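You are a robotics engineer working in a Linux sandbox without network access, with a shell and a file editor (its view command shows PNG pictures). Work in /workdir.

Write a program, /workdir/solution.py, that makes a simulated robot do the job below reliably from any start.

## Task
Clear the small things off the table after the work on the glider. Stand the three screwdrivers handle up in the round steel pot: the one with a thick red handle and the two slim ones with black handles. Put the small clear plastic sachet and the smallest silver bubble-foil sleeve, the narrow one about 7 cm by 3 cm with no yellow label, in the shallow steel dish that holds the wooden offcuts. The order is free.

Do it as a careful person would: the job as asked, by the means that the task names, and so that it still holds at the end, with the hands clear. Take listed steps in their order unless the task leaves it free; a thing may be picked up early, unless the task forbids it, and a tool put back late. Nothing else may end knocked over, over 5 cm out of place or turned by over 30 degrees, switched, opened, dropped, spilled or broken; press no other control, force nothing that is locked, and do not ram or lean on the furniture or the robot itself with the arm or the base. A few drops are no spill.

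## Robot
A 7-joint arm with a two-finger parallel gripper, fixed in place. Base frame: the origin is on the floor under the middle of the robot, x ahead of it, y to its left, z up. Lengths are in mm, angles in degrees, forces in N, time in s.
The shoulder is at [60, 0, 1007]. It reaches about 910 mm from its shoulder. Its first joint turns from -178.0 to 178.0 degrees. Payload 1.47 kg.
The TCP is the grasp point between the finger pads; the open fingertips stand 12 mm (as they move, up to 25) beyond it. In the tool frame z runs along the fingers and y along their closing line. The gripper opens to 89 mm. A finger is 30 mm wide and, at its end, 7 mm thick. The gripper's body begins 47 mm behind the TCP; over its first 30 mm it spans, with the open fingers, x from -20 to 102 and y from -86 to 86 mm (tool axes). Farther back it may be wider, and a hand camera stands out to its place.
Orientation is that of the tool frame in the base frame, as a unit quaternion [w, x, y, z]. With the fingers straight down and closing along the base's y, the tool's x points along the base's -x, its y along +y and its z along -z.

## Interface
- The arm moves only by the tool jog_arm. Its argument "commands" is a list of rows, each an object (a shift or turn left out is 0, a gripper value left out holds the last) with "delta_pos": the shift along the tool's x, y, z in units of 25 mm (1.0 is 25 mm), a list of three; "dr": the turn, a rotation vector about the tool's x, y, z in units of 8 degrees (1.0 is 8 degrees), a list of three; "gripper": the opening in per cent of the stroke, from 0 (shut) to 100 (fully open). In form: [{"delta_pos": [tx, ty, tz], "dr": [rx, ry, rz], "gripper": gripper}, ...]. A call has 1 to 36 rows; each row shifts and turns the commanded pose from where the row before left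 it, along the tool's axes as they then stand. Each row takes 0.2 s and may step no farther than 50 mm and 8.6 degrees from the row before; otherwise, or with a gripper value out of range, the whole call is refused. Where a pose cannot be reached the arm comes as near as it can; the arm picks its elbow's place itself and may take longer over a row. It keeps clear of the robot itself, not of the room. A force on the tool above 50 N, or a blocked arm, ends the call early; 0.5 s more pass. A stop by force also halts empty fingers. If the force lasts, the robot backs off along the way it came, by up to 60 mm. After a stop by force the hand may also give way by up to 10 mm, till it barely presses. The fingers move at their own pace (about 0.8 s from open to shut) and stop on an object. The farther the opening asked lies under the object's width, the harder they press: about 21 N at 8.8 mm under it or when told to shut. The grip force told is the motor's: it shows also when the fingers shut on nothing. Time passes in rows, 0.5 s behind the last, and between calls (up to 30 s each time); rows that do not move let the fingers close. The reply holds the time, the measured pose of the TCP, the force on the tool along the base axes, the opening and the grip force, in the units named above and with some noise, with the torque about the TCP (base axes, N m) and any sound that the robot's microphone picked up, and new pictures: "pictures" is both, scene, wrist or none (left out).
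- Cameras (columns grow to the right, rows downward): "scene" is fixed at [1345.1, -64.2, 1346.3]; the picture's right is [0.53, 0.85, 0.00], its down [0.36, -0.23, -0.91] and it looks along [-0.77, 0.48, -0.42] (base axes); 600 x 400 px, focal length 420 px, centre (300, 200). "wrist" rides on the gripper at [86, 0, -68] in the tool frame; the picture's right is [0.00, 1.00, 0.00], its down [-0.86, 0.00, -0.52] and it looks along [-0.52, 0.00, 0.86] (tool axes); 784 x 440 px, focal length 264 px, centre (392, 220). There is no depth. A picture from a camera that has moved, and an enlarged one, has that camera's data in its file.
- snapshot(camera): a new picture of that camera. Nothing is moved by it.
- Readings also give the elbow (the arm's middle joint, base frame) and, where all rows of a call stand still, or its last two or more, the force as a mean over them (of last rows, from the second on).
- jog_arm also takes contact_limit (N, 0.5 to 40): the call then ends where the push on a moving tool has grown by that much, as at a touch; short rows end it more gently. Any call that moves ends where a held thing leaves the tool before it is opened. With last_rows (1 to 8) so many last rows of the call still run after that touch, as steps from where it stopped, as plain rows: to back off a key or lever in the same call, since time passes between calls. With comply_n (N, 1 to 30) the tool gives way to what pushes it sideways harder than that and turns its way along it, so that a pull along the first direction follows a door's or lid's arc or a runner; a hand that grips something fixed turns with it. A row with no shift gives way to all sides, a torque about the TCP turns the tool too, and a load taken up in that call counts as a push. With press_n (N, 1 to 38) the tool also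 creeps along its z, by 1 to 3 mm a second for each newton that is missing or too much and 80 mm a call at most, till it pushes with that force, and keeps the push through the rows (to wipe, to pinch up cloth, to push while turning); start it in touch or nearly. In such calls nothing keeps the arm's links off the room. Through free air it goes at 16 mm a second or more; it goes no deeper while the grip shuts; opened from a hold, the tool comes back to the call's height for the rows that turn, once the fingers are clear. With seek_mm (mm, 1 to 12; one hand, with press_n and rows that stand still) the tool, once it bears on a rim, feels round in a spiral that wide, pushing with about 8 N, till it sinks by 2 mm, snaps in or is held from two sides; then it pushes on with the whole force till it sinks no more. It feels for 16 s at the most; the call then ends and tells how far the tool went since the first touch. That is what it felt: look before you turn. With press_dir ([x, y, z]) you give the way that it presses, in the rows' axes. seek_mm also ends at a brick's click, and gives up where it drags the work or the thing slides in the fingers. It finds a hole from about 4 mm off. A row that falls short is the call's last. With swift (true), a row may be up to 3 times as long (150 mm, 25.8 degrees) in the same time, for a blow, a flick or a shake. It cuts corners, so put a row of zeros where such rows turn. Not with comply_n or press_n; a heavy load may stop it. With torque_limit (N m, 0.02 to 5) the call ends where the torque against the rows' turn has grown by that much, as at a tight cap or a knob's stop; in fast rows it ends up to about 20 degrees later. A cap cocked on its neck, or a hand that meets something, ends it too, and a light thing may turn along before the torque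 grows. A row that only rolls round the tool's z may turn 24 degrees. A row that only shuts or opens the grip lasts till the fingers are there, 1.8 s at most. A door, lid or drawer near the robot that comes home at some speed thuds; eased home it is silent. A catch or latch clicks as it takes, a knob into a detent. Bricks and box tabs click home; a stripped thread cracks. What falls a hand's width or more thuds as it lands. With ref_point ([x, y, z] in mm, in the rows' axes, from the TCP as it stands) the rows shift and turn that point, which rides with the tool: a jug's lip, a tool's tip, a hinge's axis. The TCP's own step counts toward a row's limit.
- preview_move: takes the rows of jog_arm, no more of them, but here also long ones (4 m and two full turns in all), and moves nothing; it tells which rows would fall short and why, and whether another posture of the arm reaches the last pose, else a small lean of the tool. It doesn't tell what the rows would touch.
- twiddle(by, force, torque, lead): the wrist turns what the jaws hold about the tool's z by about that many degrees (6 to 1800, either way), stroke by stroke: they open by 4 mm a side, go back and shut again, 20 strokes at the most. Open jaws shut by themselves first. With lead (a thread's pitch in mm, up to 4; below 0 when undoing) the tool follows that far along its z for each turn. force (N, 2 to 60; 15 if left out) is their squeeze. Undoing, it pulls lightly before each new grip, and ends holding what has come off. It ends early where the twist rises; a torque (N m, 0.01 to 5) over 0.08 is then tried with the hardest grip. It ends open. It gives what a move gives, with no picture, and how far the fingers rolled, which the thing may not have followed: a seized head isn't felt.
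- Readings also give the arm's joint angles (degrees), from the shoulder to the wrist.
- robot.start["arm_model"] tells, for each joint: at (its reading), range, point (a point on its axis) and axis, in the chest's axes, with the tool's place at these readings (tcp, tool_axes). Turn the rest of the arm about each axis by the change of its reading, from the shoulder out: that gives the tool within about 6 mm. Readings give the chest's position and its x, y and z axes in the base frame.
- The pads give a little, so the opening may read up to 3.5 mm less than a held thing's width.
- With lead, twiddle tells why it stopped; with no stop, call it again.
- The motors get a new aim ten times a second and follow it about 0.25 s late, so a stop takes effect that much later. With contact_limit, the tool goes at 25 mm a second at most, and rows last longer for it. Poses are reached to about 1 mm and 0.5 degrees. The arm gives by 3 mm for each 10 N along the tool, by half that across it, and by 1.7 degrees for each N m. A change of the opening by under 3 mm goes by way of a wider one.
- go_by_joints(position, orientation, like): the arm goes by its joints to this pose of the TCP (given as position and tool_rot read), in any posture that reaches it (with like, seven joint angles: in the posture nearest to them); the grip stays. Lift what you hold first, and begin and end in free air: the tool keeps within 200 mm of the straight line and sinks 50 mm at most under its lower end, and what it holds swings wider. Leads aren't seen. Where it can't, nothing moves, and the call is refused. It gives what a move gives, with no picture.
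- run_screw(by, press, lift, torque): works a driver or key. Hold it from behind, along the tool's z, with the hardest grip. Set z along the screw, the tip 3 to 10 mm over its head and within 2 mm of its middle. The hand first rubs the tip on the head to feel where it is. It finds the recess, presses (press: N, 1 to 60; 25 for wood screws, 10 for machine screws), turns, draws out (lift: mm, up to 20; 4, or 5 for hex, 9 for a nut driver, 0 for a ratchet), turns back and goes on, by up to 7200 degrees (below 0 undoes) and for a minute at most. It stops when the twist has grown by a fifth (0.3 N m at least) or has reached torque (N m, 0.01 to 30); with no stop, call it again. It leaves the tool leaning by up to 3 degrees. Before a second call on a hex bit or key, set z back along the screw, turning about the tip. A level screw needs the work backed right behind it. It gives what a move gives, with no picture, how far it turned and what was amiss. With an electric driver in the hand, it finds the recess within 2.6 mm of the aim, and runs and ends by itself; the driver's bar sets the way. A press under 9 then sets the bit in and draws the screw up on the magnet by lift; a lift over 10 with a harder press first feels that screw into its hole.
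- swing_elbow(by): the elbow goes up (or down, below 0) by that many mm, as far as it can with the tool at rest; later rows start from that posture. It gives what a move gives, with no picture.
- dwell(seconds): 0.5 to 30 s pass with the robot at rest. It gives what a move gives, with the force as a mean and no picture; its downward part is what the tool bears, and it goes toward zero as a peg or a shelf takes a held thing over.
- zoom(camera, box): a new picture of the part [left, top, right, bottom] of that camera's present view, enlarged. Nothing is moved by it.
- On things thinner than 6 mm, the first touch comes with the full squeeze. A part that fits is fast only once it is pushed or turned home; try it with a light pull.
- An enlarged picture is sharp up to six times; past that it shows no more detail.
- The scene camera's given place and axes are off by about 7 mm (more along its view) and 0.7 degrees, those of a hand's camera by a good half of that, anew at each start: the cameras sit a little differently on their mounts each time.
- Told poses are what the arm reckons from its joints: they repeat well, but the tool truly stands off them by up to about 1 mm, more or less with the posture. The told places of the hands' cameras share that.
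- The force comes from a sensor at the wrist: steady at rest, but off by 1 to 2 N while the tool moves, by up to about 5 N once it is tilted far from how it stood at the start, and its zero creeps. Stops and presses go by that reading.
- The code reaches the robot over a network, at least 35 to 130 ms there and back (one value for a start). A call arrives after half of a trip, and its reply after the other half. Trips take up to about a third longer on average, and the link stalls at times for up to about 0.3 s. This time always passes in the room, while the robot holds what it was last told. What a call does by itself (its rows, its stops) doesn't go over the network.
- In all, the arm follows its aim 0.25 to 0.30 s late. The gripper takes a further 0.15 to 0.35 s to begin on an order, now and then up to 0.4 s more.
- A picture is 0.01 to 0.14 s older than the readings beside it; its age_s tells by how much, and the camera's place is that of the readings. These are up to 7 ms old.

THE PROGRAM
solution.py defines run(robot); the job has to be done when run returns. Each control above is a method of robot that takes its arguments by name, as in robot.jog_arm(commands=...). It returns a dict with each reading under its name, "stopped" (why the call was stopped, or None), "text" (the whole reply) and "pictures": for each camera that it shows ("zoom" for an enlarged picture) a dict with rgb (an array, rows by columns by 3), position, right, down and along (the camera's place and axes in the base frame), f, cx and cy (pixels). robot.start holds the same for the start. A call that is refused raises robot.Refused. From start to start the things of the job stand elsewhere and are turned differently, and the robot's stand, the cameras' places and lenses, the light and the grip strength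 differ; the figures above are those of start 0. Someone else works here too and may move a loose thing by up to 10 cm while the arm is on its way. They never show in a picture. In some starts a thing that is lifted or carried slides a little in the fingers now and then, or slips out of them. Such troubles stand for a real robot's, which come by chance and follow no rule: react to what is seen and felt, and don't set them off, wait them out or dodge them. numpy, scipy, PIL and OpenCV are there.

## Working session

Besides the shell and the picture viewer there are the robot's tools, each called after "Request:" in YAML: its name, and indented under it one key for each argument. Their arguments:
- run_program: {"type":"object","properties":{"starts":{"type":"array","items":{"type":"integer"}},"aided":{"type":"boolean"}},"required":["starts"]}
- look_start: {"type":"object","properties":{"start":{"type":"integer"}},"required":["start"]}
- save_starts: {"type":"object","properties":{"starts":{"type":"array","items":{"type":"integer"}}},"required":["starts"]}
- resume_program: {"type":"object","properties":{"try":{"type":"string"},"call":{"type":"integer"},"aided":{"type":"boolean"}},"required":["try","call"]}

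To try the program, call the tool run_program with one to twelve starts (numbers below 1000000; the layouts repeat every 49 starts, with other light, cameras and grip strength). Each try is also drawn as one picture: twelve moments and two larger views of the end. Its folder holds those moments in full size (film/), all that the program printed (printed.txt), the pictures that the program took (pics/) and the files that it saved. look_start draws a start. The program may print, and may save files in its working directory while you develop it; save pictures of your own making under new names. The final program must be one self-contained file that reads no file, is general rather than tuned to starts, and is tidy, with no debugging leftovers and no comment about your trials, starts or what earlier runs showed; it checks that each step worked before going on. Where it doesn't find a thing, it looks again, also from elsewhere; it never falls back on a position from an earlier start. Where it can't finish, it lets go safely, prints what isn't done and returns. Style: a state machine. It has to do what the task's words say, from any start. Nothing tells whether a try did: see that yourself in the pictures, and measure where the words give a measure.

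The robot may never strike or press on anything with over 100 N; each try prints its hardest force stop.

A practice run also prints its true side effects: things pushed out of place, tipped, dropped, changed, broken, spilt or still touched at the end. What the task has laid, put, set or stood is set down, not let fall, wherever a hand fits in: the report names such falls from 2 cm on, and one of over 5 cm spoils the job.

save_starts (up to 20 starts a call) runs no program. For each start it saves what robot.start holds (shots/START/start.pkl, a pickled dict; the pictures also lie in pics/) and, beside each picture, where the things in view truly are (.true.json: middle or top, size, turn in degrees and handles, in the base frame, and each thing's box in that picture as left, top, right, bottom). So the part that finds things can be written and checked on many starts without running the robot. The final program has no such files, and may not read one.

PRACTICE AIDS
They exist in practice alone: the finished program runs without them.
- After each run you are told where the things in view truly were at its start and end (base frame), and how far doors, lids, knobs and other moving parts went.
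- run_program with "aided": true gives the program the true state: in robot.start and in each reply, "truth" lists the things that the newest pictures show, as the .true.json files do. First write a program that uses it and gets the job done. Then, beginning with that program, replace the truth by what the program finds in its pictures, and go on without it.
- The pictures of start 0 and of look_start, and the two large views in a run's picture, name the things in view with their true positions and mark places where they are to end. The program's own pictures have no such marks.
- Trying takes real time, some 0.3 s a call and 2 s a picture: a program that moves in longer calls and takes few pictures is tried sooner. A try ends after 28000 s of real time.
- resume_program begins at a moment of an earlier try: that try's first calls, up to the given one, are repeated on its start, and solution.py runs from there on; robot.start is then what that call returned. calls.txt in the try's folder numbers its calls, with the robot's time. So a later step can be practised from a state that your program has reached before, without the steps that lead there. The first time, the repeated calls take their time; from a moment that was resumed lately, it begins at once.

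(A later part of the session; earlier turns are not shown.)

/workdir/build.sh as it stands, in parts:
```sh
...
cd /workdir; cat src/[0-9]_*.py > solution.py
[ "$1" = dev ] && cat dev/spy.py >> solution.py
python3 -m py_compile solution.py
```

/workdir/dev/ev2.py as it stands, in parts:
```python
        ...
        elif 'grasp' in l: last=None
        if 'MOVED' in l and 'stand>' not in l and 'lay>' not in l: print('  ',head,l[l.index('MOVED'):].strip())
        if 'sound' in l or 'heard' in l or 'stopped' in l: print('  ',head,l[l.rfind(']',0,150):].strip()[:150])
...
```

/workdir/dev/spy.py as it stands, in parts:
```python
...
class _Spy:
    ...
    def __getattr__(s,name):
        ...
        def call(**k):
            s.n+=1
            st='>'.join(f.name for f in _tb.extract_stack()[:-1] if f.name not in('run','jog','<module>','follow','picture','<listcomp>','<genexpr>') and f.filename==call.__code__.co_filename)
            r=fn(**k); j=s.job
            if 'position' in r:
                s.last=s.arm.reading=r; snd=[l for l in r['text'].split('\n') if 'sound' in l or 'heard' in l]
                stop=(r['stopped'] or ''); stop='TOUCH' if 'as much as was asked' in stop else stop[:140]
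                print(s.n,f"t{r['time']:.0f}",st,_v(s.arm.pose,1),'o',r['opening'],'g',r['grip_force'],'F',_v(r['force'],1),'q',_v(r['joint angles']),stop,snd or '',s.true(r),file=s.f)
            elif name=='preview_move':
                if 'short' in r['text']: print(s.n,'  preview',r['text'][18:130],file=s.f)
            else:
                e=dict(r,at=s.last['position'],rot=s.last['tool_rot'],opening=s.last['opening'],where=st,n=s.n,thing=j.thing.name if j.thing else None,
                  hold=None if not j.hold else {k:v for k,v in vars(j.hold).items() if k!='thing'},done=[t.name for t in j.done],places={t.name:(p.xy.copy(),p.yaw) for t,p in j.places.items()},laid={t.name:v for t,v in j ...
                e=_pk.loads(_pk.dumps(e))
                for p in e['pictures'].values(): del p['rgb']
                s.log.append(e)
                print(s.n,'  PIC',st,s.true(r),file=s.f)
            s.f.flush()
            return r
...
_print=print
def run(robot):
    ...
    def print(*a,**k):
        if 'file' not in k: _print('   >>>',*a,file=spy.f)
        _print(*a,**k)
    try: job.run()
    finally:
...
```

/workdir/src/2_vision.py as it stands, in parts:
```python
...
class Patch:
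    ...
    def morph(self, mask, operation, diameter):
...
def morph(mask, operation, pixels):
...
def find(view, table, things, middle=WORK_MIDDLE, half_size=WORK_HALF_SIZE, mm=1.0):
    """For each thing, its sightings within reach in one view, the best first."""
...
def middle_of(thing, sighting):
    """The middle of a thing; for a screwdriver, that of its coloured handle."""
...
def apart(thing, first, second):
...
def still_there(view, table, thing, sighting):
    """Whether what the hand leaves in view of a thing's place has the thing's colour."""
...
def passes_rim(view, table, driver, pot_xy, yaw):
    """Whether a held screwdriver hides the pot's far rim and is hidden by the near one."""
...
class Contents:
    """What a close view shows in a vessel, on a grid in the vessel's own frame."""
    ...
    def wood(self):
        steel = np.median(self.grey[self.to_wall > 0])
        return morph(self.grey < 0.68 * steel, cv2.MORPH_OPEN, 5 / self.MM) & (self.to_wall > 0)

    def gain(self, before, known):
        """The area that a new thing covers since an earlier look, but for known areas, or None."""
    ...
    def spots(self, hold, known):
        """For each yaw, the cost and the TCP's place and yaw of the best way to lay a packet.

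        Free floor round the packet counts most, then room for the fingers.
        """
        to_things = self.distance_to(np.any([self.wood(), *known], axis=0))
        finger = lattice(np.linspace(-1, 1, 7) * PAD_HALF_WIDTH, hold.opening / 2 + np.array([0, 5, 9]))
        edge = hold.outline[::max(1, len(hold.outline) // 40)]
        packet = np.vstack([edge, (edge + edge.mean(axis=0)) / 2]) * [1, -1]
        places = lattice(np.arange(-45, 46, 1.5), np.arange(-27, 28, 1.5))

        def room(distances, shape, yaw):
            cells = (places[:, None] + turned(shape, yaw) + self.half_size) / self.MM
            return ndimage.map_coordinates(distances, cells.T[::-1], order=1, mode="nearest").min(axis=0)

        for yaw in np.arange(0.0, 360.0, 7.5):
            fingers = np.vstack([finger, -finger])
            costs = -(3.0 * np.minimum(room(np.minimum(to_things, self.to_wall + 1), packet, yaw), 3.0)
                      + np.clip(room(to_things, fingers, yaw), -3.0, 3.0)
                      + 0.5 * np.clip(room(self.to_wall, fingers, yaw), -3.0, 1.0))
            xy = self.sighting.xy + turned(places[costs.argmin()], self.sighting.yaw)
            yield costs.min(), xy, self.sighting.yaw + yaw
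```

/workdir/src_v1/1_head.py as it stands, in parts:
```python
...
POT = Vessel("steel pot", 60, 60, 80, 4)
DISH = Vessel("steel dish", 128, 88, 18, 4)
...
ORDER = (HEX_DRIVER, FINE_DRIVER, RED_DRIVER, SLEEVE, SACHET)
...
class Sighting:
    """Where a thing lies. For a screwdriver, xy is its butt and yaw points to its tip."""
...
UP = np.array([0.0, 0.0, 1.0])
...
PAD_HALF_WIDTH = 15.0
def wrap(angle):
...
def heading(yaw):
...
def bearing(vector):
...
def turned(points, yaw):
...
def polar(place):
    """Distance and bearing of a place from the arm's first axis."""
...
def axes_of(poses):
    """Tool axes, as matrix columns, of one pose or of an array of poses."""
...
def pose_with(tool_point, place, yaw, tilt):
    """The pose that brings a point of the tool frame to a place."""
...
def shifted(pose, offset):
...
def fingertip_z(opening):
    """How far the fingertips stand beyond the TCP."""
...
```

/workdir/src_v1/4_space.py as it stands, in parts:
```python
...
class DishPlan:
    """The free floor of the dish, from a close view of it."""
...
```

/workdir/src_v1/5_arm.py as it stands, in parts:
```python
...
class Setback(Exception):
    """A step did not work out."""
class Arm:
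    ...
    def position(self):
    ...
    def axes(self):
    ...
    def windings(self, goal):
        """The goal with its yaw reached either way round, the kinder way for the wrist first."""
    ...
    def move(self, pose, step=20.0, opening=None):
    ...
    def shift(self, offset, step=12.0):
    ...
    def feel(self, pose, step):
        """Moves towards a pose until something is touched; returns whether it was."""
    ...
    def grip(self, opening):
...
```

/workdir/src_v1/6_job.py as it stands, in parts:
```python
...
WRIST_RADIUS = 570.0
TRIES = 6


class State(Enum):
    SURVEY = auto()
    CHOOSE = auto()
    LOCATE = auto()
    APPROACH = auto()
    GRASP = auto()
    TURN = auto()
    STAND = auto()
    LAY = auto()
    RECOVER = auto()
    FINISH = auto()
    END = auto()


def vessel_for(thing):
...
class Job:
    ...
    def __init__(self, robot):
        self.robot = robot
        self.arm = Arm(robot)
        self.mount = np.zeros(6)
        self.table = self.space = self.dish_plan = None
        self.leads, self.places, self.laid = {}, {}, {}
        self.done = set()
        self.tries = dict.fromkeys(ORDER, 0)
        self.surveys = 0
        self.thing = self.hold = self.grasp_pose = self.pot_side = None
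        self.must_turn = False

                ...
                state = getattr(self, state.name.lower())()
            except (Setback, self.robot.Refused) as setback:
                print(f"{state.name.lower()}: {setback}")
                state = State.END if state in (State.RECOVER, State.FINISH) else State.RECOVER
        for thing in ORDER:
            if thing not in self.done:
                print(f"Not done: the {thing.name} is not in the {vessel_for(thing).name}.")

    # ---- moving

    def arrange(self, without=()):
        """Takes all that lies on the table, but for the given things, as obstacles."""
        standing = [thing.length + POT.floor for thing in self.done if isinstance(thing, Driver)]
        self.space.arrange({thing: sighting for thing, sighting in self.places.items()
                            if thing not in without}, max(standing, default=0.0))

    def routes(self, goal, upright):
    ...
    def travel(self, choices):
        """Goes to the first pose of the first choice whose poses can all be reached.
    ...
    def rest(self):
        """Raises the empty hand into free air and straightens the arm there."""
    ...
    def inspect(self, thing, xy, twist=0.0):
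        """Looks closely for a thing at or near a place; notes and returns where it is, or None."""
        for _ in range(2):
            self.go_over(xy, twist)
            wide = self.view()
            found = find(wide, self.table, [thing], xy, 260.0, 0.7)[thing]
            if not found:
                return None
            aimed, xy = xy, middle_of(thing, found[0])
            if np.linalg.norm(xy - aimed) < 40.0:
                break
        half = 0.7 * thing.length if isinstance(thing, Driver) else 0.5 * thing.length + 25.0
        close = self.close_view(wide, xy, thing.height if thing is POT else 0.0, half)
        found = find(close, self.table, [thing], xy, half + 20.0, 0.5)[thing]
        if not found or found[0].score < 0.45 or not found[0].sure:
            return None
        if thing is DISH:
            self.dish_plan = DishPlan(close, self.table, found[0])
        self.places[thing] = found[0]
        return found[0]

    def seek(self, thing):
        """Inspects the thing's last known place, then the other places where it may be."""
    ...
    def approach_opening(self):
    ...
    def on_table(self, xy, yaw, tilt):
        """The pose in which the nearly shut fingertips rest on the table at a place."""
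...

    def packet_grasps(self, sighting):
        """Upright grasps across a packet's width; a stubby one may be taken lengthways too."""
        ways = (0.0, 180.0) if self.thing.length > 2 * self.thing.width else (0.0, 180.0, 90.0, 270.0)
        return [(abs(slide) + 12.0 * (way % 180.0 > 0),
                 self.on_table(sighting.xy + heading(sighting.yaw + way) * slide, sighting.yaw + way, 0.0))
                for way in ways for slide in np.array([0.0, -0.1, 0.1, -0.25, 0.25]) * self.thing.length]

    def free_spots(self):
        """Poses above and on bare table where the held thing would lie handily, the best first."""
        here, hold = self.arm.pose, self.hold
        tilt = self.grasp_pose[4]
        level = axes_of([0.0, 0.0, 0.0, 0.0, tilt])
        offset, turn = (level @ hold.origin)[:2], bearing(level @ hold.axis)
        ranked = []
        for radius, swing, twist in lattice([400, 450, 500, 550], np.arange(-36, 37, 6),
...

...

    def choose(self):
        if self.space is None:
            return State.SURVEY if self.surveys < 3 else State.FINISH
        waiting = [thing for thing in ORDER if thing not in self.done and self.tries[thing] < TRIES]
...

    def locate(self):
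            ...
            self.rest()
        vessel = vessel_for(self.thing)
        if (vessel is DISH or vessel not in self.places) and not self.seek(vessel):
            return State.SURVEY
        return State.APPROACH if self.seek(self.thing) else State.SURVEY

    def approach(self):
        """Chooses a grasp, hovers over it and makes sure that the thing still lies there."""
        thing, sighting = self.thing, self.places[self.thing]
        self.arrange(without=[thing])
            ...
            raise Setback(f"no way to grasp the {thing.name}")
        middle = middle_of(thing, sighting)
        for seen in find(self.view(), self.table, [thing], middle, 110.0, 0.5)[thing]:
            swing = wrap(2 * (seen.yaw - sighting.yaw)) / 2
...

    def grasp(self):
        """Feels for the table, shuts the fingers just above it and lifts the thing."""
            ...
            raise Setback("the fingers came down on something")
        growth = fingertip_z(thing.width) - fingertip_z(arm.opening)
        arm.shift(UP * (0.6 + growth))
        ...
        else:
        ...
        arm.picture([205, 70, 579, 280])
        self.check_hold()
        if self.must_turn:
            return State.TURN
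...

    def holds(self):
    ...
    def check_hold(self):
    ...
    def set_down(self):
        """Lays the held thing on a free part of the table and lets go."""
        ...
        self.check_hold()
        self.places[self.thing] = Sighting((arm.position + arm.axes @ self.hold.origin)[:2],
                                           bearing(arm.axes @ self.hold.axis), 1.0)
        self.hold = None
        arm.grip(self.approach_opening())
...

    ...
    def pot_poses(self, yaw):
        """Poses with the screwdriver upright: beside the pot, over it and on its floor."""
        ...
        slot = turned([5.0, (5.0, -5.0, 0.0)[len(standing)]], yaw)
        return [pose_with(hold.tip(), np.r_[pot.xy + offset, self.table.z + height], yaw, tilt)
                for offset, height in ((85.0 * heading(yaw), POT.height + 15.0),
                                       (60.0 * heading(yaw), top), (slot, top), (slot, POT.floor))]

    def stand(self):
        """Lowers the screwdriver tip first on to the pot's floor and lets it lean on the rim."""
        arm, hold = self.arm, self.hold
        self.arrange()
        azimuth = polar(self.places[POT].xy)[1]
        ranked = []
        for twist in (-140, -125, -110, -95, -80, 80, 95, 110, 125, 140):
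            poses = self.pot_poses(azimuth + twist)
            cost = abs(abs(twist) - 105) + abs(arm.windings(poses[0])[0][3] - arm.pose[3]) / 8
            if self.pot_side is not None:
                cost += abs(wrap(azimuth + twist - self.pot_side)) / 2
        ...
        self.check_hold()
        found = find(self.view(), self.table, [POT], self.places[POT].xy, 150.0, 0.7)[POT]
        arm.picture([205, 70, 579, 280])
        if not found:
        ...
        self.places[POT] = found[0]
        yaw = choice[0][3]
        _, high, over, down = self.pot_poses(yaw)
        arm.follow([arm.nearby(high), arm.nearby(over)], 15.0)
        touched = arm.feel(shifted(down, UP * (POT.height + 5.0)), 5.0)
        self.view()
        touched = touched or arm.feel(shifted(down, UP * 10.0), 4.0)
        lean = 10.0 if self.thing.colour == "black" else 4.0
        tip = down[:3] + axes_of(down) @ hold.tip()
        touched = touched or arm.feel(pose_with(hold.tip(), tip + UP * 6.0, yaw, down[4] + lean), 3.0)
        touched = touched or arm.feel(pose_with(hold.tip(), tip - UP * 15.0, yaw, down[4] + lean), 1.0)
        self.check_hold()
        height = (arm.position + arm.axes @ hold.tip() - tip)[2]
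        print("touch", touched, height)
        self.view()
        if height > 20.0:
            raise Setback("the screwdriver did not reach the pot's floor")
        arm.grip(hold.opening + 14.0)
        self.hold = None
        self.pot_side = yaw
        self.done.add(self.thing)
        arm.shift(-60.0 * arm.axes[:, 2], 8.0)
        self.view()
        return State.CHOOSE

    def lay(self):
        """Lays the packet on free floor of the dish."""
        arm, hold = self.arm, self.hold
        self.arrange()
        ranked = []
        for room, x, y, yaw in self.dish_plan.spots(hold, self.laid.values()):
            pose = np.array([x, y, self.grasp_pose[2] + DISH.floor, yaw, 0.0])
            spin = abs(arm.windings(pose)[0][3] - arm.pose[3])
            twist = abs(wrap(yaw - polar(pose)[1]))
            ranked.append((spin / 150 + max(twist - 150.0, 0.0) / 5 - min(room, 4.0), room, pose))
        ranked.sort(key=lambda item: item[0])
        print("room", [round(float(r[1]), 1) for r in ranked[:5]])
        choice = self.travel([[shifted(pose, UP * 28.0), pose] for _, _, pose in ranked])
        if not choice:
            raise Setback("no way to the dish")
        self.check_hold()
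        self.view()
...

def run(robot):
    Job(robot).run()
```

View /workdir/dev/a.png

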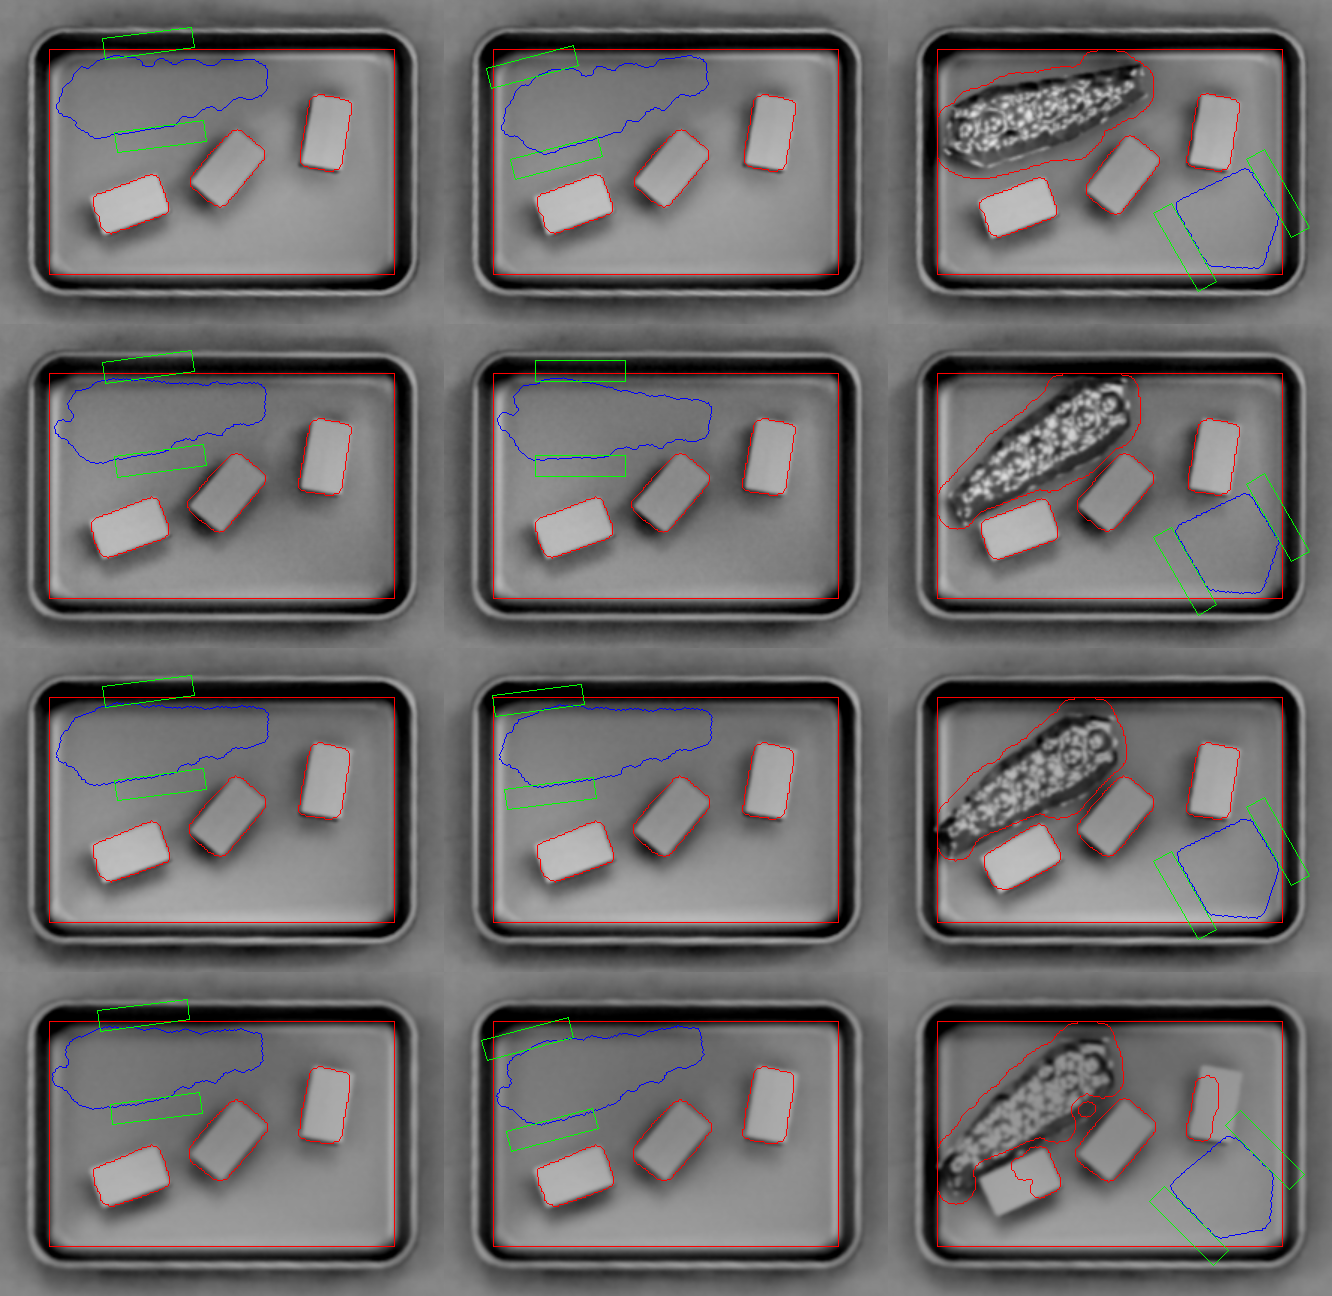

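```bash
cd /workdir && python3 - <<'E'
p='src/2_vision.py'; s=open(p).read()
s=s.replace('''        steel = np.median(self.grey[self.to_wall > 0])
        return morph(self.grey < 0.68 * steel, cv2.MORPH_OPEN, 5 / self.MM) & (self.to_wall > 0)
''','''        """Where the dish is less grey than its steel; brightly lit wood needs less of that."""
        floor = self.to_wall > 0
        share = np.where(self.light > np.median(self.light[floor]) + 0.08, 0.85, 0.68)
        return morph(self.grey < share * np.median(self.grey[floor]), cv2.MORPH_OPEN, 5 / self.MM) & floor
''')
s=s.replace('''packet, yaw), 3.0)
                      + np.clip(room(to_things, fingers, yaw), -3.0, 3.0)
                      + 0.5 * np.clip(room(self.to_wall, fingers, yaw), -3.0, 1.0))''','''packet, yaw), 2.5)
                      + np.clip(room(to_things, fingers, yaw), -4.0, 2.0)
                      + 0.7 * np.clip(room(self.to_wall, fingers, yaw), -7.0, 1.0))''')
open(p,'w').write(s)

p='src/6_job.py'; s=open(p).read()
def rep(a,b):
    global s
    assert s.count(a)==1,(s.count(a),a); s=s.replace(a,b)
def between(a,b,new):
    global s
    i=s.index(a); j=s.index(b,i); s=s[:i]+new+s[j:]
rep("    RECOVER = auto()\n","    VERIFY = auto()\n    RECOVER = auto()\n")
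between("        self.table = self.space = self.dish_plan = None","    # ---- moving",'''        self.table = self.space = None
        self.leads, self.places = {}, {}
        self.contents, self.former_contents = {}, {}
        self.lifted, self.done = set(), {}
        self.tries = dict.fromkeys(ORDER, 0)
        self.surveys = self.recoveries = 0
        self.thing = self.hold = self.grasp_pose = self.pot_side = None
        self.must_turn = False

    def run(self):
        state = State.SURVEY
        while state is not State.END:
            try:
                state = getattr(self, state.name.lower())()
            except (Setback, self.robot.Refused) as setback:
                print(f"{state.name.lower()}: {setback}")
                state = State.END if state is State.FINISH else State.RECOVER
        for thing in ORDER:
            place = f"in the {vessel_for(thing).name}"
            print(f"Done: the {thing.name} is {place}." if thing in self.done else
                  f"Not done: the {thing.name} was not seen {place}.")

''')
rep('''        if thing is DISH:
            self.dish_plan = DishPlan(close, self.table, found[0])
        self.places[thing] = found[0]
        return found[0]
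''','''        sighting = self.places[thing] = found[0]
        if isinstance(thing, Vessel):
            if thing in self.contents:
                yaw = self.contents[thing].sighting.yaw
                sighting.yaw = yaw + wrap(2 * (sighting.yaw - yaw)) / 2
            self.contents[thing] = Contents(close, self.table, thing, sighting)
            self.former_contents.setdefault(thing, self.contents[thing])
        return sighting
''')
between("    def packet_grasps(self","    def free_spots",'''    def packet_grasps(self, sighting):
        """Upright grasps: a long packet near its widest place, a stubby one either way."""
        ways, best = (0.0, 180.0, 90.0, 270.0), 0.0
        if self.thing.length > 2 * self.thing.width:
            along, across = sighting.outline.T
            ways, best = ways[:2], 0.35 * (along[across.argmin()] + along[across.argmax()])
        return [(abs(slide) + 12.0 * (way % 180.0 > 0),
                 self.on_table(sighting.xy + heading(sighting.yaw) * best
                               + heading(sighting.yaw + way) * slide, sighting.yaw + way, 0.0))
                for way in ways for slide in np.array([0.0, -0.1, 0.1, -0.25, 0.25]) * self.thing.length]

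''')
between("        vessel = vessel_for(self.thing)\n        if (vessel is DISH","    def approach(self)",'''        vessel = vessel_for(self.thing)
        if not (vessel in self.places and vessel in self.contents or self.seek(vessel)):
            return State.SURVEY
        if self.seek(self.thing):
            return State.APPROACH
        return State.VERIFY if self.thing in self.lifted else State.SURVEY

''')
between("        middle = middle_of(thing, sighting)\n        for seen in find","    def grasp(self)",'''        self.grasp_pose = choice[1]
        view, middle = self.view(), middle_of(thing, sighting)
        for seen in find(view, self.table, [thing], middle, 110.0, 0.5)[thing]:
            if apart(thing, seen, sighting) < 6.0:
                self.grasp_pose[:2] += middle_of(thing, seen) - middle
                sighting.xy = sighting.xy + middle_of(thing, seen) - middle
        self.check_place(view, thing)
        return State.GRASP

    def check_place(self, view, thing):
        if not still_there(view, self.table, thing, self.places[thing]):
            self.contents.pop(thing, None)
            raise Setback(f"the {thing.name} no longer shows in its place")

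''')
rep('''            if thing in self.contents:
                yaw = self.contents[thing].sighting.yaw''','''            if thing in self.former_contents:
                yaw = self.former_contents[thing].sighting.yaw''')
between("        growth = fingertip_z(thing.width)","        self.check_hold()\n        if self.must_turn",'''        arm.shift(UP * (0.6 + fingertip_z(thing.width) - fingertip_z(arm.opening)))
        self.check_place(self.view(), thing)
        hold = Hold(thing, sighting, self.table, arm)
        arm.grip(0.0 if isinstance(thing, Driver) else hold.opening - PACKET_SQUEEZE)
        if abs(arm.opening - hold.opening) > 0.45 * hold.opening or arm.reading["grip_force"] < 2.0:
            raise Setback(f"the {thing.name} is not between the fingers")
        self.hold, hold.opening, self.grasp_pose = hold, arm.opening, arm.pose
        self.lifted.add(thing)
        del self.places[thing]
        arm.shift(UP * 30.0, 8.0)
''')
rep("TRIES = 6\n","PACKET_SQUEEZE = 6.0\nTRIES = 9\n")
between("        return [pose_with(hold.tip(), np.r_[pot.xy + offset","    def stand(self)",'''        return [pose_with(hold.tip(), np.r_[pot.xy + offset, self.table.z + height], yaw, tilt)
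                for offset, height in ((60.0 * heading(yaw), top), (slot, top), (slot, POT.floor))]

    def sight_pot(self, view):
        """Notes where a view shows the pot; returns how far that is from where it stood."""
        before = self.places[POT]
        found = find(view, self.table, [POT], before.xy, 150.0, 0.7)[POT]
        if not found:
            self.contents.pop(POT, None)
            raise Setback("the pot no longer shows in its place")
        self.places[POT] = found[0]
        return apart(POT, before, found[0])

''')
between("        found = find(self.view(), self.table, [POT], self.places[POT].xy, 150.0, 0.7)[POT]\n        arm.picture","def run(robot)",'''        yaw = choice[0][3]
        self.sight_pot(self.view())
        _, over, down = self.pot_poses(yaw)
        arm.move(over, 15.0)
        if arm.feel(shifted(down, UP * (POT.height - 20.0)), 5.0):
            raise Setback("the tip touched something above the pot")
        if self.sight_pot(self.view()) > 10.0:
            raise Setback("the pot has moved")
        floor = down[:3] + axes_of(down) @ hold.tip()
        lean = 10.0 if self.thing.width < 12.0 else 4.0
        for height, tilt, step in ((12.0, 0.0, 4.0), (9.0, lean, 3.0), (-15.0, lean, 1.0)):
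            touched = arm.feel(pose_with(hold.tip(), floor + UP * height, yaw, down[4] + tilt), step)
            if touched:
                break
        self.check_hold()
        if not touched or (arm.position + arm.axes @ hold.tip() - floor)[2] > 18.0:
            raise Setback("the tip does not rest on the pot's floor")
        if not passes_rim(self.view(), self.table, self.thing, self.places[POT].xy, yaw):
            raise Setback("the handle does not pass through the pot's mouth")
        self.hold, self.pot_side = None, yaw
        arm.grip(hold.opening + 14.0)
        arm.shift(-60.0 * arm.axes[:, 2], 8.0)
        return State.VERIFY

    def lay(self):
        """Lowers the packet over free floor of the dish until it touches, and lets go."""
        arm, hold = self.arm, self.hold
        self.arrange()
        ranked = []
        for cost, xy, yaw in self.contents[DISH].spots(hold, self.areas_in(DISH)):
            pose = np.r_[xy, self.grasp_pose[2] + DISH.floor, yaw, 0.0]
            spin = abs(arm.windings(pose)[0][3] - arm.pose[3])
            twist = abs(wrap(yaw - polar(pose)[1]))
            ranked.append((cost + spin / 200 + max(twist - 150.0, 0.0) / 10, pose))
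        choice = self.travel([[shifted(pose, UP * 30.0), pose]
                              for _, pose in sorted(ranked, key=lambda item: item[0])])
        if not choice:
            raise Setback("no way to the dish")
        self.check_hold()
        self.check_place(self.view(), DISH)
        if not arm.feel(shifted(choice[1], UP * 18.0), 4.0):
            arm.feel(shifted(choice[1], UP * -5.0), 1.0)
        self.check_hold()
        self.check_place(self.view(), DISH)
        arm.shift(UP * 0.5)
        self.hold = None
        arm.grip(arm.opening + 4.0)
        arm.shift(UP * 40.0, 5.0)
        return State.VERIFY

    def areas_in(self, vessel):
        return [area for thing, area in self.done.items() if vessel_for(thing) is vessel]

    def verify(self):
        """Looks into the vessel: the thing is done once it shows there."""
        vessel = vessel_for(self.thing)
        if self.seek(vessel):
            area = self.contents[vessel].gain(self.former_contents[vessel], self.areas_in(vessel))
            if area is not None:
                self.done[self.thing] = area
                self.former_contents[vessel] = self.contents[vessel]
                return State.CHOOSE
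        print(f"The {self.thing.name} does not show in the {vessel.name}; looking for it.")
        return State.SURVEY

    def recover(self):
        """After a setback: gets clear, and sets down what is still held."""
        arm = self.arm
        self.recoveries += 1
        if self.recoveries > 3:
            return State.FINISH
        if self.holds():
            arm.shift(UP * (100.0 if isinstance(self.thing, Driver) else 30.0))
            self.set_down()
            return State.CHOOSE
        if self.hold:
            self.places[self.thing] = self.hold.sighting(arm)
            self.hold = None
        if self.thing:
            arm.grip(max(arm.opening, self.approach_opening()))
        arm.shift(UP * 40.0)
        return State.CHOOSE

    def finish(self):
        """Lowers what is still held until it touches, lets go and takes the hand away."""
        arm = self.arm
        if self.holds():
            arm.feel(shifted(arm.pose, UP * (self.grasp_pose[2] - arm.position[2])), 2.0)
            self.hold = None
            arm.grip(self.approach_opening())
            arm.shift(UP * 50.0)
        self.hold = None
        self.rest()
        return State.END


''')
rep('''        self.places[self.thing] = Sighting((arm.position + arm.axes @ self.hold.origin)[:2],
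                                           bearing(arm.axes @ self.hold.axis), 1.0)
''','''        self.places[self.thing] = self.hold.sighting(arm)
''')
rep("    def choose(self):\n","    def choose(self):\n        self.recoveries = 0\n")
open(p,'w').write(s)

open('src/3_hold.py','w').write('''# -------------------------------------------------------- things in the hand

class Hold:
    """A thing between the fingers, in the tool frame, as it will lie once they have centred it."""

    def __init__(self, thing, sighting, table, arm):
        self.thing, self.opening = thing, thing.width
        height = (thing.width if isinstance(thing, Driver) else thing.height) / 2
        self.origin = arm.axes.T @ (np.r_[sighting.xy, table.z + height] - arm.position)
        self.axis = arm.axes.T @ np.r_[heading(sighting.yaw), 0.0]
        if isinstance(thing, Driver):
            self.origin[1] = self.axis[1] = 0.0
            self.axis /= np.linalg.norm(self.axis)
        else:
            self.outline = self.origin[:2] + turned(sighting.outline * [1, -1], bearing(self.axis))
            between = self.outline[np.abs(self.outline[:, 0]) < PAD_HALF_WIDTH, 1]
            self.outline[:, 1] -= (between.min() + between.max()) / 2
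            self.opening = np.ptp(between)

    def tip(self):
        return self.origin + self.axis * self.thing.length

    def sighting(self, arm):
        """Where the thing would lie if let go here."""
        return Sighting((arm.position + arm.axes @ self.origin)[:2], bearing(arm.axes @ self.axis), 0.0)

    def balls(self):
        if isinstance(self.thing, Packet):
            edge = self.outline[::max(1, len(self.outline) // 12)]
            return np.c_[edge, np.tile([self.origin[2], self.thing.height / 2], (len(edge), 1))]
        along = np.linspace(0.0, self.thing.length, 12)
        radii = np.where(along < self.thing.shaft_from, self.thing.width / 2, 2.0)
        return np.c_[self.origin + np.outer(along, self.axis), radii]


''')
p='dev/spy.py'; s=open(p).read()
s=s.replace(",laid={t.name:v for t,v in j.laid.items()}",",outline=getattr(j.places.get(j.thing),'outline',None)")
s=s.replace("        _print(*a,**k)\n","        if not str(a[0]).startswith('Done'): _print(*a,**k)\n")
open(p,'w').write(s)
p='dev/ev2.py'; s=open(p).read()
s=s.replace("if 'MOVED' in l and 'stand>' not in l and 'lay>' not in l:","if 'MOVED' in l and ('stand>' not in l and 'verify' not in l or 'brush' in l):")
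open(p,'w').write(s)
E
./build.sh dev
```

```text
(no output)
```

Request:
run_program:
  starts: [9,10,11,12,18,25]
  aided: true

```text
start 9: the program ran to its end; ended at 496 s after 325 calls; force stops 0; side effects: none; picture: runs/009_start9/film.png
truly, at the start (base frame, mm): hex driver middle [519.0, 476.0, 804.0], turned -151.0 degrees; brush pot middle [643.0, 207.0, 840.0], turned -52.0 degrees; foam model stand middle [691.0, 674.0, 943.0], turned -45.0 degrees; precision screwdriver middle [673.0, 126.0, 804.0], turned -136.0 degrees; flat screwdriver middle [481.0, 57.0, 809.0], turned 34.0 degrees; padded propeller sleeve middle [242.0, 591.0, 804.0], turned -107.0 degrees; parts dish middle [325.0, 382.0, 809.0], turned -45.0 degrees; small spares sachet middle [135.0, 446.0, 802.0], turned -9.0 degrees
truly, at the end (base frame, mm): hex driver middle [651.0, 195.0, 861.0], turned 118.0 degrees; brush pot middle [643.0, 207.0, 840.0], turned -52.0 degrees; foam model stand middle [691.0, 674.0, 943.0], turned -45.0 degrees; precision screwdriver middle [640.0, 198.0, 858.0], turned -65.0 degrees; flat screwdriver middle [661.0, 200.0, 877.0], turned -38.0 degrees; padded propeller sleeve middle [357.0, 380.0, 808.0], turned 104.0 degrees; parts dish middle [326.0, 383.0, 809.0], turned -45.0 degrees; small spares sachet middle [290.0, 385.0, 806.0], turned 168.0 degrees; balsa offcut middle [337.0, 350.0, 810.0], turned -61.0 degrees; balsa offcut middle [323.0, 382.0, 810.0], turned -95.0 degrees; balsa offcut middle [308.0, 414.0, 810.0], turned -125.0 degrees; finest hex key middle [662.0, 343.0, 818.0], turned 147.0 degrees; fine hex key middle [669.0, 340.0, 820.0], turned 147.0 degrees; hex key holder middle [689.0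, 330.0, 810.0], turned 147.0 degrees; slim hex key middle [682.0, 336.0, 816.0], turned 147.0 degrees; starboard aileron middle [711.0, 488.0, 1086.0], turned to 5.5 degrees (shut -18.0, open 18.0)
truly, parts that move: starboard aileron turns from -18 (shut) to 18 (open) degrees: 5.5 at the start, 5.5 to 5.5 on the way, 5.5 at the end; port aileron turns from -18 (shut) to 18 (open) degrees: 0 at the start, 0 to 0 on the way, 0 at the end; checker test button slides from 0 (shut) to 2 (open) mm: -0 at the start, -0 to -0 on the way, -0 at the end; charger mode dial turns from -35 (shut) to 35 (open) degrees: -35 at the start, -35 to -35 on the way, -35 at the end; second folding propeller half turns from 0 (shut) to 85 (open) degrees: -0 at the start, -0 to -0 on the way, -0 at the end
grasp: stopped in row 6: the held thing left the tool; the commanded pose is now the measured one
stand: stopped in row 22: the held thing left the tool; the commanded pose is now the measured one
turn: stopped in row 14: the held thing left the tool; the commanded pose is now the measured one
stand: the pot no longer shows in its place

start 10: the program ran to its end; ended at 306 s after 206 calls; force stops 0; side effects: none; picture: runs/009_start10/film.png
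truly, at the start (base frame, mm): hex driver middle [554.0, 512.0, 804.0], turned -151.0 degrees; brush pot middle [690.0, 152.0, 840.0], turned -115.0 degrees; foam model stand middle [726.0, 709.0, 943.0], turned -45.0 degrees; precision screwdriver middle [665.0, 292.0, 804.0], turned -73.0 degrees; flat screwdriver middle [445.0, 134.0, 809.0], turned 110.0 degrees; padded propeller sleeve middle [288.0, 627.0, 804.0], turned 53.0 degrees; parts dish middle [360.0, 417.0, 809.0], turned -45.0 degrees; small spares sachet middle [190.0, 507.0, 802.0], turned -101.0 degrees; balsa offcut middle [343.0, 449.0, 810.0], turned -125.0 degrees; balsa offcut middle [358.0, 417.0, 810.0], turned -95.0 degrees; balsa offcut middle [372.0, 386.0, 810.0], turned -65.0 degrees
truly, at the end (base frame, mm): hex driver middle [691.0, 144.0, 854.0], turned -35.0 degrees; brush pot middle [690.0, 152.0, 840.0], turned -115.0 degrees; foam model stand middle [726.0, 709.0, 943.0], turned -45.0 degrees; precision screwdriver middle [700.0, 153.0, 858.0], turned -31.0 degrees; flat screwdriver middle [695.0, 149.0, 875.0], turned -35.0 degrees; padded propeller sleeve middle [392.0, 416.0, 808.0], turned 103.0 degrees; parts dish middle [361.0, 418.0, 809.0], turned -45.0 degrees; small spares sachet middle [326.0, 431.0, 806.0], turned -95.0 degrees; balsa offcut middle [373.0, 386.0, 810.0], turned -65.0 degrees; balsa offcut middle [358.0, 418.0, 810.0], turned -95.0 degrees; balsa offcut middle [343.0, 449.0, 810.0], turned -125.0 degrees
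truly, parts that move: starboard aileron turns from -18 (shut) to 18 (open) degrees: 5.5 at the start, 5.5 to 5.5 on the way, 5.5 at the end; starboard pushrod slides from -3 (shut) to 3 (open) mm: -0.7 at the start, -0.7 to -0.7 on the way, -0.7 at the end; checker test button slides from 0 (shut) to 2 (open) mm: -0 at the start, -0 to -0 on the way, -0 at the end; charger mode dial turns from -35 (shut) to 35 (open) degrees: -35 at the start, -35 to -35 on the way, -35 at the end; port aileron turns from -18 (shut) to 18 (open) degrees: 0 at the start, 0 to 0 on the way, 0 at the end

start 11: the program ran to its end; ended at 404 s after 271 calls; force stops 0; side effects: none; picture: runs/009_start11/film.png
truly, at the start (base frame, mm): hex driver middle [554.0, 441.0, 804.0], turned -151.0 degrees; brush pot middle [627.0, 209.0, 840.0], turned -55.0 degrees; foam model stand middle [726.0, 638.0, 943.0], turned -45.0 degrees; precision screwdriver middle [391.0, 139.0, 804.0], turned -161.0 degrees; flat screwdriver middle [620.0, -51.0, 809.0], turned -42.0 degrees; padded propeller sleeve middle [259.0, 576.0, 804.0], turned 162.0 degrees; parts dish middle [360.0, 347.0, 809.0], turned -45.0 degrees; small spares sachet middle [116.0, 409.0, 802.0], turned -121.0 degrees
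truly, at the end (base frame, mm): hex driver middle [636.0, 201.0, 855.0], turned 22.0 degrees; brush pot middle [627.0, 209.0, 840.0], turned -55.0 degrees; foam model stand middle [726.0, 638.0, 943.0], turned -45.0 degrees; precision screwdriver middle [624.0, 200.0, 858.0], turned -67.0 degrees; flat screwdriver middle [617.0, 224.0, 877.0], turned 127.0 degrees; padded propeller sleeve middle [390.0, 346.0, 808.0], turned 112.0 degrees; parts dish middle [361.0, 347.0, 809.0], turned -45.0 degrees; small spares sachet middle [116.0, 409.0, 802.0], turned -121.0 degrees; balsa offcut middle [343.0, 379.0, 810.0], turned -125.0 degrees; balsa offcut middle [358.0, 347.0, 810.0], turned -95.0 degrees; balsa offcut middle [373.0, 315.0, 810.0], turned -65.0 degrees
truly, parts that move: port aileron turns from -18 (shut) to 18 (open) degrees: 0 at the start, 0 to 0 on the way, 0 at the end; starboard aileron turns from -18 (shut) to 18 (open) degrees: 5.5 at the start, 5.5 to 5.5 on the way, 5.5 at the end; checker test button slides from 0 (shut) to 2 (open) mm: -0 at the start, -0 to -0 on the way, -0 at the end; servo tester knob turns from -70 (shut) to 70 (open) degrees: 0 at the start, 0 to 0 on the way, 0 at the end
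stand: the handle does not pass through the pot's mouth
approach: no way to grasp the clear sachet
approach: no way to grasp the clear sachet
approach: no way to grasp the clear sachet
approach: no way to grasp the clear sachet
approach: no way to grasp the clear sachet
approach: no way to grasp the clear sachet
approach: no way to grasp the clear sachet
approach: no way to grasp the clear sachet
approach: no way to grasp the clear sachet
Not done: the clear sachet was not seen in the steel dish.

start 12: the program ran to its end; ended at 353 s after 259 calls; force stops 0; side effects: none; picture: runs/009_start12/film.png
truly, at the start (base frame, mm): hex driver middle [519.0, 476.0, 804.0], turned -151.0 degrees; brush pot middle [614.0, 201.0, 840.0], turned 11.0 degrees; foam model stand middle [691.0, 674.0, 943.0], turned -45.0 degrees; precision screwdriver middle [474.0, -28.0, 804.0], turned 137.0 degrees; flat screwdriver middle [471.0, 126.0, 809.0], turned 58.0 degrees; padded propeller sleeve middle [198.0, 546.0, 804.0], turned 56.0 degrees; parts dish middle [325.0, 382.0, 809.0], turned -45.0 degrees; balsa offcut middle [337.0, 350.0, 810.0], turned -65.0 degrees; balsa offcut middle [322.0, 382.0, 810.0], turned -95.0 degrees; balsa offcut middle [307.0, 414.0, 810.0], turned -125.0 degrees; starboard aileron middle [711.0, 488.0, 1086.0], turned to 5.5 degrees (shut -18.0, open 18.0); carbon glider wing middle [614.0, 615.0, 1095.0], turned -45.0 degrees; port aileron middle [489.0, 714.0, 1086.0], turned to 0.0 degrees (shut -18.0, open 18.0)
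truly, at the end (base frame, mm): hex driver middle [615.0, 194.0, 854.0], turned -34.0 degrees; brush pot middle [614.0, 201.0, 840.0], turned 11.0 degrees; foam model stand middle [691.0, 674.0, 943.0], turned -45.0 degrees; precision screwdriver middle [624.0, 202.0, 858.0], turned -39.0 degrees; flat screwdriver middle [618.0, 197.0, 875.0], turned -38.0 degrees; padded propeller sleeve middle [358.0, 384.0, 808.0], turned 122.0 degrees; parts dish middle [326.0, 382.0, 809.0], turned -45.0 degrees; small spares sachet middle [65.0, 370.0, 802.0], turned 43.0 degrees; balsa offcut middle [308.0, 414.0, 810.0], turned -125.0 degrees; balsa offcut middle [323.0, 382.0, 810.0], turned -95.0 degrees; balsa offcut middle [338.0, 350.0, 810.0], turned -65.0 degrees
truly, parts that move: starboard aileron turns from -18 (shut) to 18 (open) degrees: 5.5 at the start, 5.5 to 5.5 on the way, 5.5 at the end; port aileron turns from -18 (shut) to 18 (open) degrees: 0 at the start, 0 to 0 on the way, 0 at the end; checker test button slides from 0 (shut) to 2 (open) mm: -0 at the start, -0 to -0 on the way, -0 at the end; servo tester knob turns from -70 (shut) to 70 (open) degrees: 0 at the start, 0 to 0 on the way, 0 at the end
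approach: the red screwdriver no longer shows in its place
approach: no way to grasp the clear sachet
approach: no way to grasp the clear sachet
approach: no way to grasp the clear sachet
approach: no way to grasp the clear sachet
approach: no way to grasp the clear sachet
approach: no way to grasp the clear sachet
approach: no way to grasp the clear sachet
approach: no way to grasp the clear sachet
approach: no way to grasp the clear sachet
Not done: the clear sachet was not seen in the steel dish.

start 18: the program ran to its end; ended at 332 s after 210 calls; force stops 0; side effects: none; picture: runs/009_start18/film.png
truly, at the start (base frame, mm): hex driver middle [654.0, -80.0, 804.0], turned 164.0 degrees; brush pot middle [528.0, -274.0, 840.0], turned -8.0 degrees; foam model stand middle [915.0, -63.0, 943.0], turned -90.0 degrees; precision screwdriver middle [604.0, -479.0, 804.0], turned 24.0 degrees; flat screwdriver middle [300.0, -159.0, 809.0], turned 103.0 degrees; padded propeller sleeve middle [452.0, 134.0, 804.0], turned -59.0 degrees; parts dish middle [450.0, -10.0, 809.0], turned -90.0 degrees; small spares sachet middle [233.0, 83.0, 802.0], turned 174.0 degrees; balsa offcut middle [436.0, -41.0, 810.0], turned -110.0 degrees
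truly, at the end (base frame, mm): hex driver middle [522.0, -285.0, 855.0], turned -56.0 degrees; brush pot middle [528.0, -274.0, 840.0], turned -8.0 degrees; foam model stand middle [915.0, -63.0, 943.0], turned -90.0 degrees; precision screwdriver middle [530.0, -282.0, 858.0], turned -48.0 degrees; flat screwdriver middle [519.0, -283.0, 873.0], turned -117.0 degrees; padded propeller sleeve middle [470.0, -35.0, 808.0], turned 67.0 degrees; parts dish middle [450.0, -10.0, 809.0], turned -90.0 degrees; small spares sachet middle [433.0, 26.0, 806.0], turned -140.0 degrees; balsa offcut middle [435.0, -41.0, 810.0], turned -108.0 degrees; balsa offcut middle [448.0, -8.0, 810.0], turned -140.0 degrees; balsa offcut middle [460.0, 25.0, 810.0], turned -170.0 degrees
truly, parts that move: starboard aileron turns from -18 (shut) to 18 (open) degrees: 5.5 at the start, 5.5 to 5.5 on the way, 5.5 at the end; port aileron turns from -18 (shut) to 18 (open) degrees: 0 at the start, 0 to 0 on the way, 0 at the end; servo tester knob turns from -70 (shut) to 70 (open) degrees: 0 at the start, 0 to 0 on the way, 0 at the end; second folding propeller half turns from 0 (shut) to 85 (open) degrees: -0 at the start, -0 to -0 on the way, -0 at the end; checker test button slides from 0 (shut) to 2 (open) mm: -0 at the start, -0 to -0 on the way, -0 at the end

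start 25: the program ran to its end; ended at 294 s after 187 calls; force stops 0; side effects: none; picture: runs/009_start25/film.png
truly, at the start (base frame, mm): hex driver middle [554.0, 441.0, 804.0], turned -151.0 degrees; brush pot middle [606.0, 264.0, 840.0], turned -112.0 degrees; foam model stand middle [726.0, 638.0, 943.0], turned -45.0 degrees; precision screwdriver middle [771.0, 150.0, 804.0], turned 172.0 degrees; flat screwdriver middle [344.0, 168.0, 809.0], turned 13.0 degrees; padded propeller sleeve middle [240.0, 482.0, 804.0], turned -124.0 degrees; parts dish middle [360.0, 347.0, 809.0], turned -45.0 degrees; small spares sachet middle [141.0, 261.0, 802.0], turned 25.0 degrees
truly, at the end (base frame, mm): hex driver middle [607.0, 254.0, 855.0], turned -41.0 degrees; brush pot middle [606.0, 264.0, 840.0], turned -112.0 degrees; foam model stand middle [726.0, 638.0, 943.0], turned -45.0 degrees; precision screwdriver middle [614.0, 262.0, 858.0], turned -43.0 degrees; flat screwdriver middle [609.0, 259.0, 875.0], turned -33.0 degrees; padded propeller sleeve middle [386.0, 348.0, 808.0], turned 105.0 degrees; parts dish middle [356.0, 350.0, 809.0], turned -46.0 degrees; small spares sachet middle [318.0, 354.0, 806.0], turned 83.0 degrees; balsa offcut middle [368.0, 318.0, 810.0], turned -66.0 degrees; balsa offcut middle [360.0, 348.0, 810.0], turned -84.0 degrees; balsa offcut middle [339.0, 382.0, 810.0], turned -126.0 degrees; port aileron middle [524.0, 679.0, 1086.0], turned to 0.0 degrees (shut -18.0, open 18.0); carbon glider wing middle [650.0, 579.0, 1095.0], turned -45.0 degrees
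truly, parts that move: port aileron turns from -18 (shut) to 18 (open) degrees: 0 at the start, 0 to 0 on the way, 0 at the end; starboard aileron turns from -18 (shut) to 18 (open) degrees: 5.5 at the start, 5.5 to 5.5 on the way, 5.5 at the end; servo tester knob turns from -70 (shut) to 70 (open) degrees: 0 at the start, 0 to 0 on the way, 0 at the end
```

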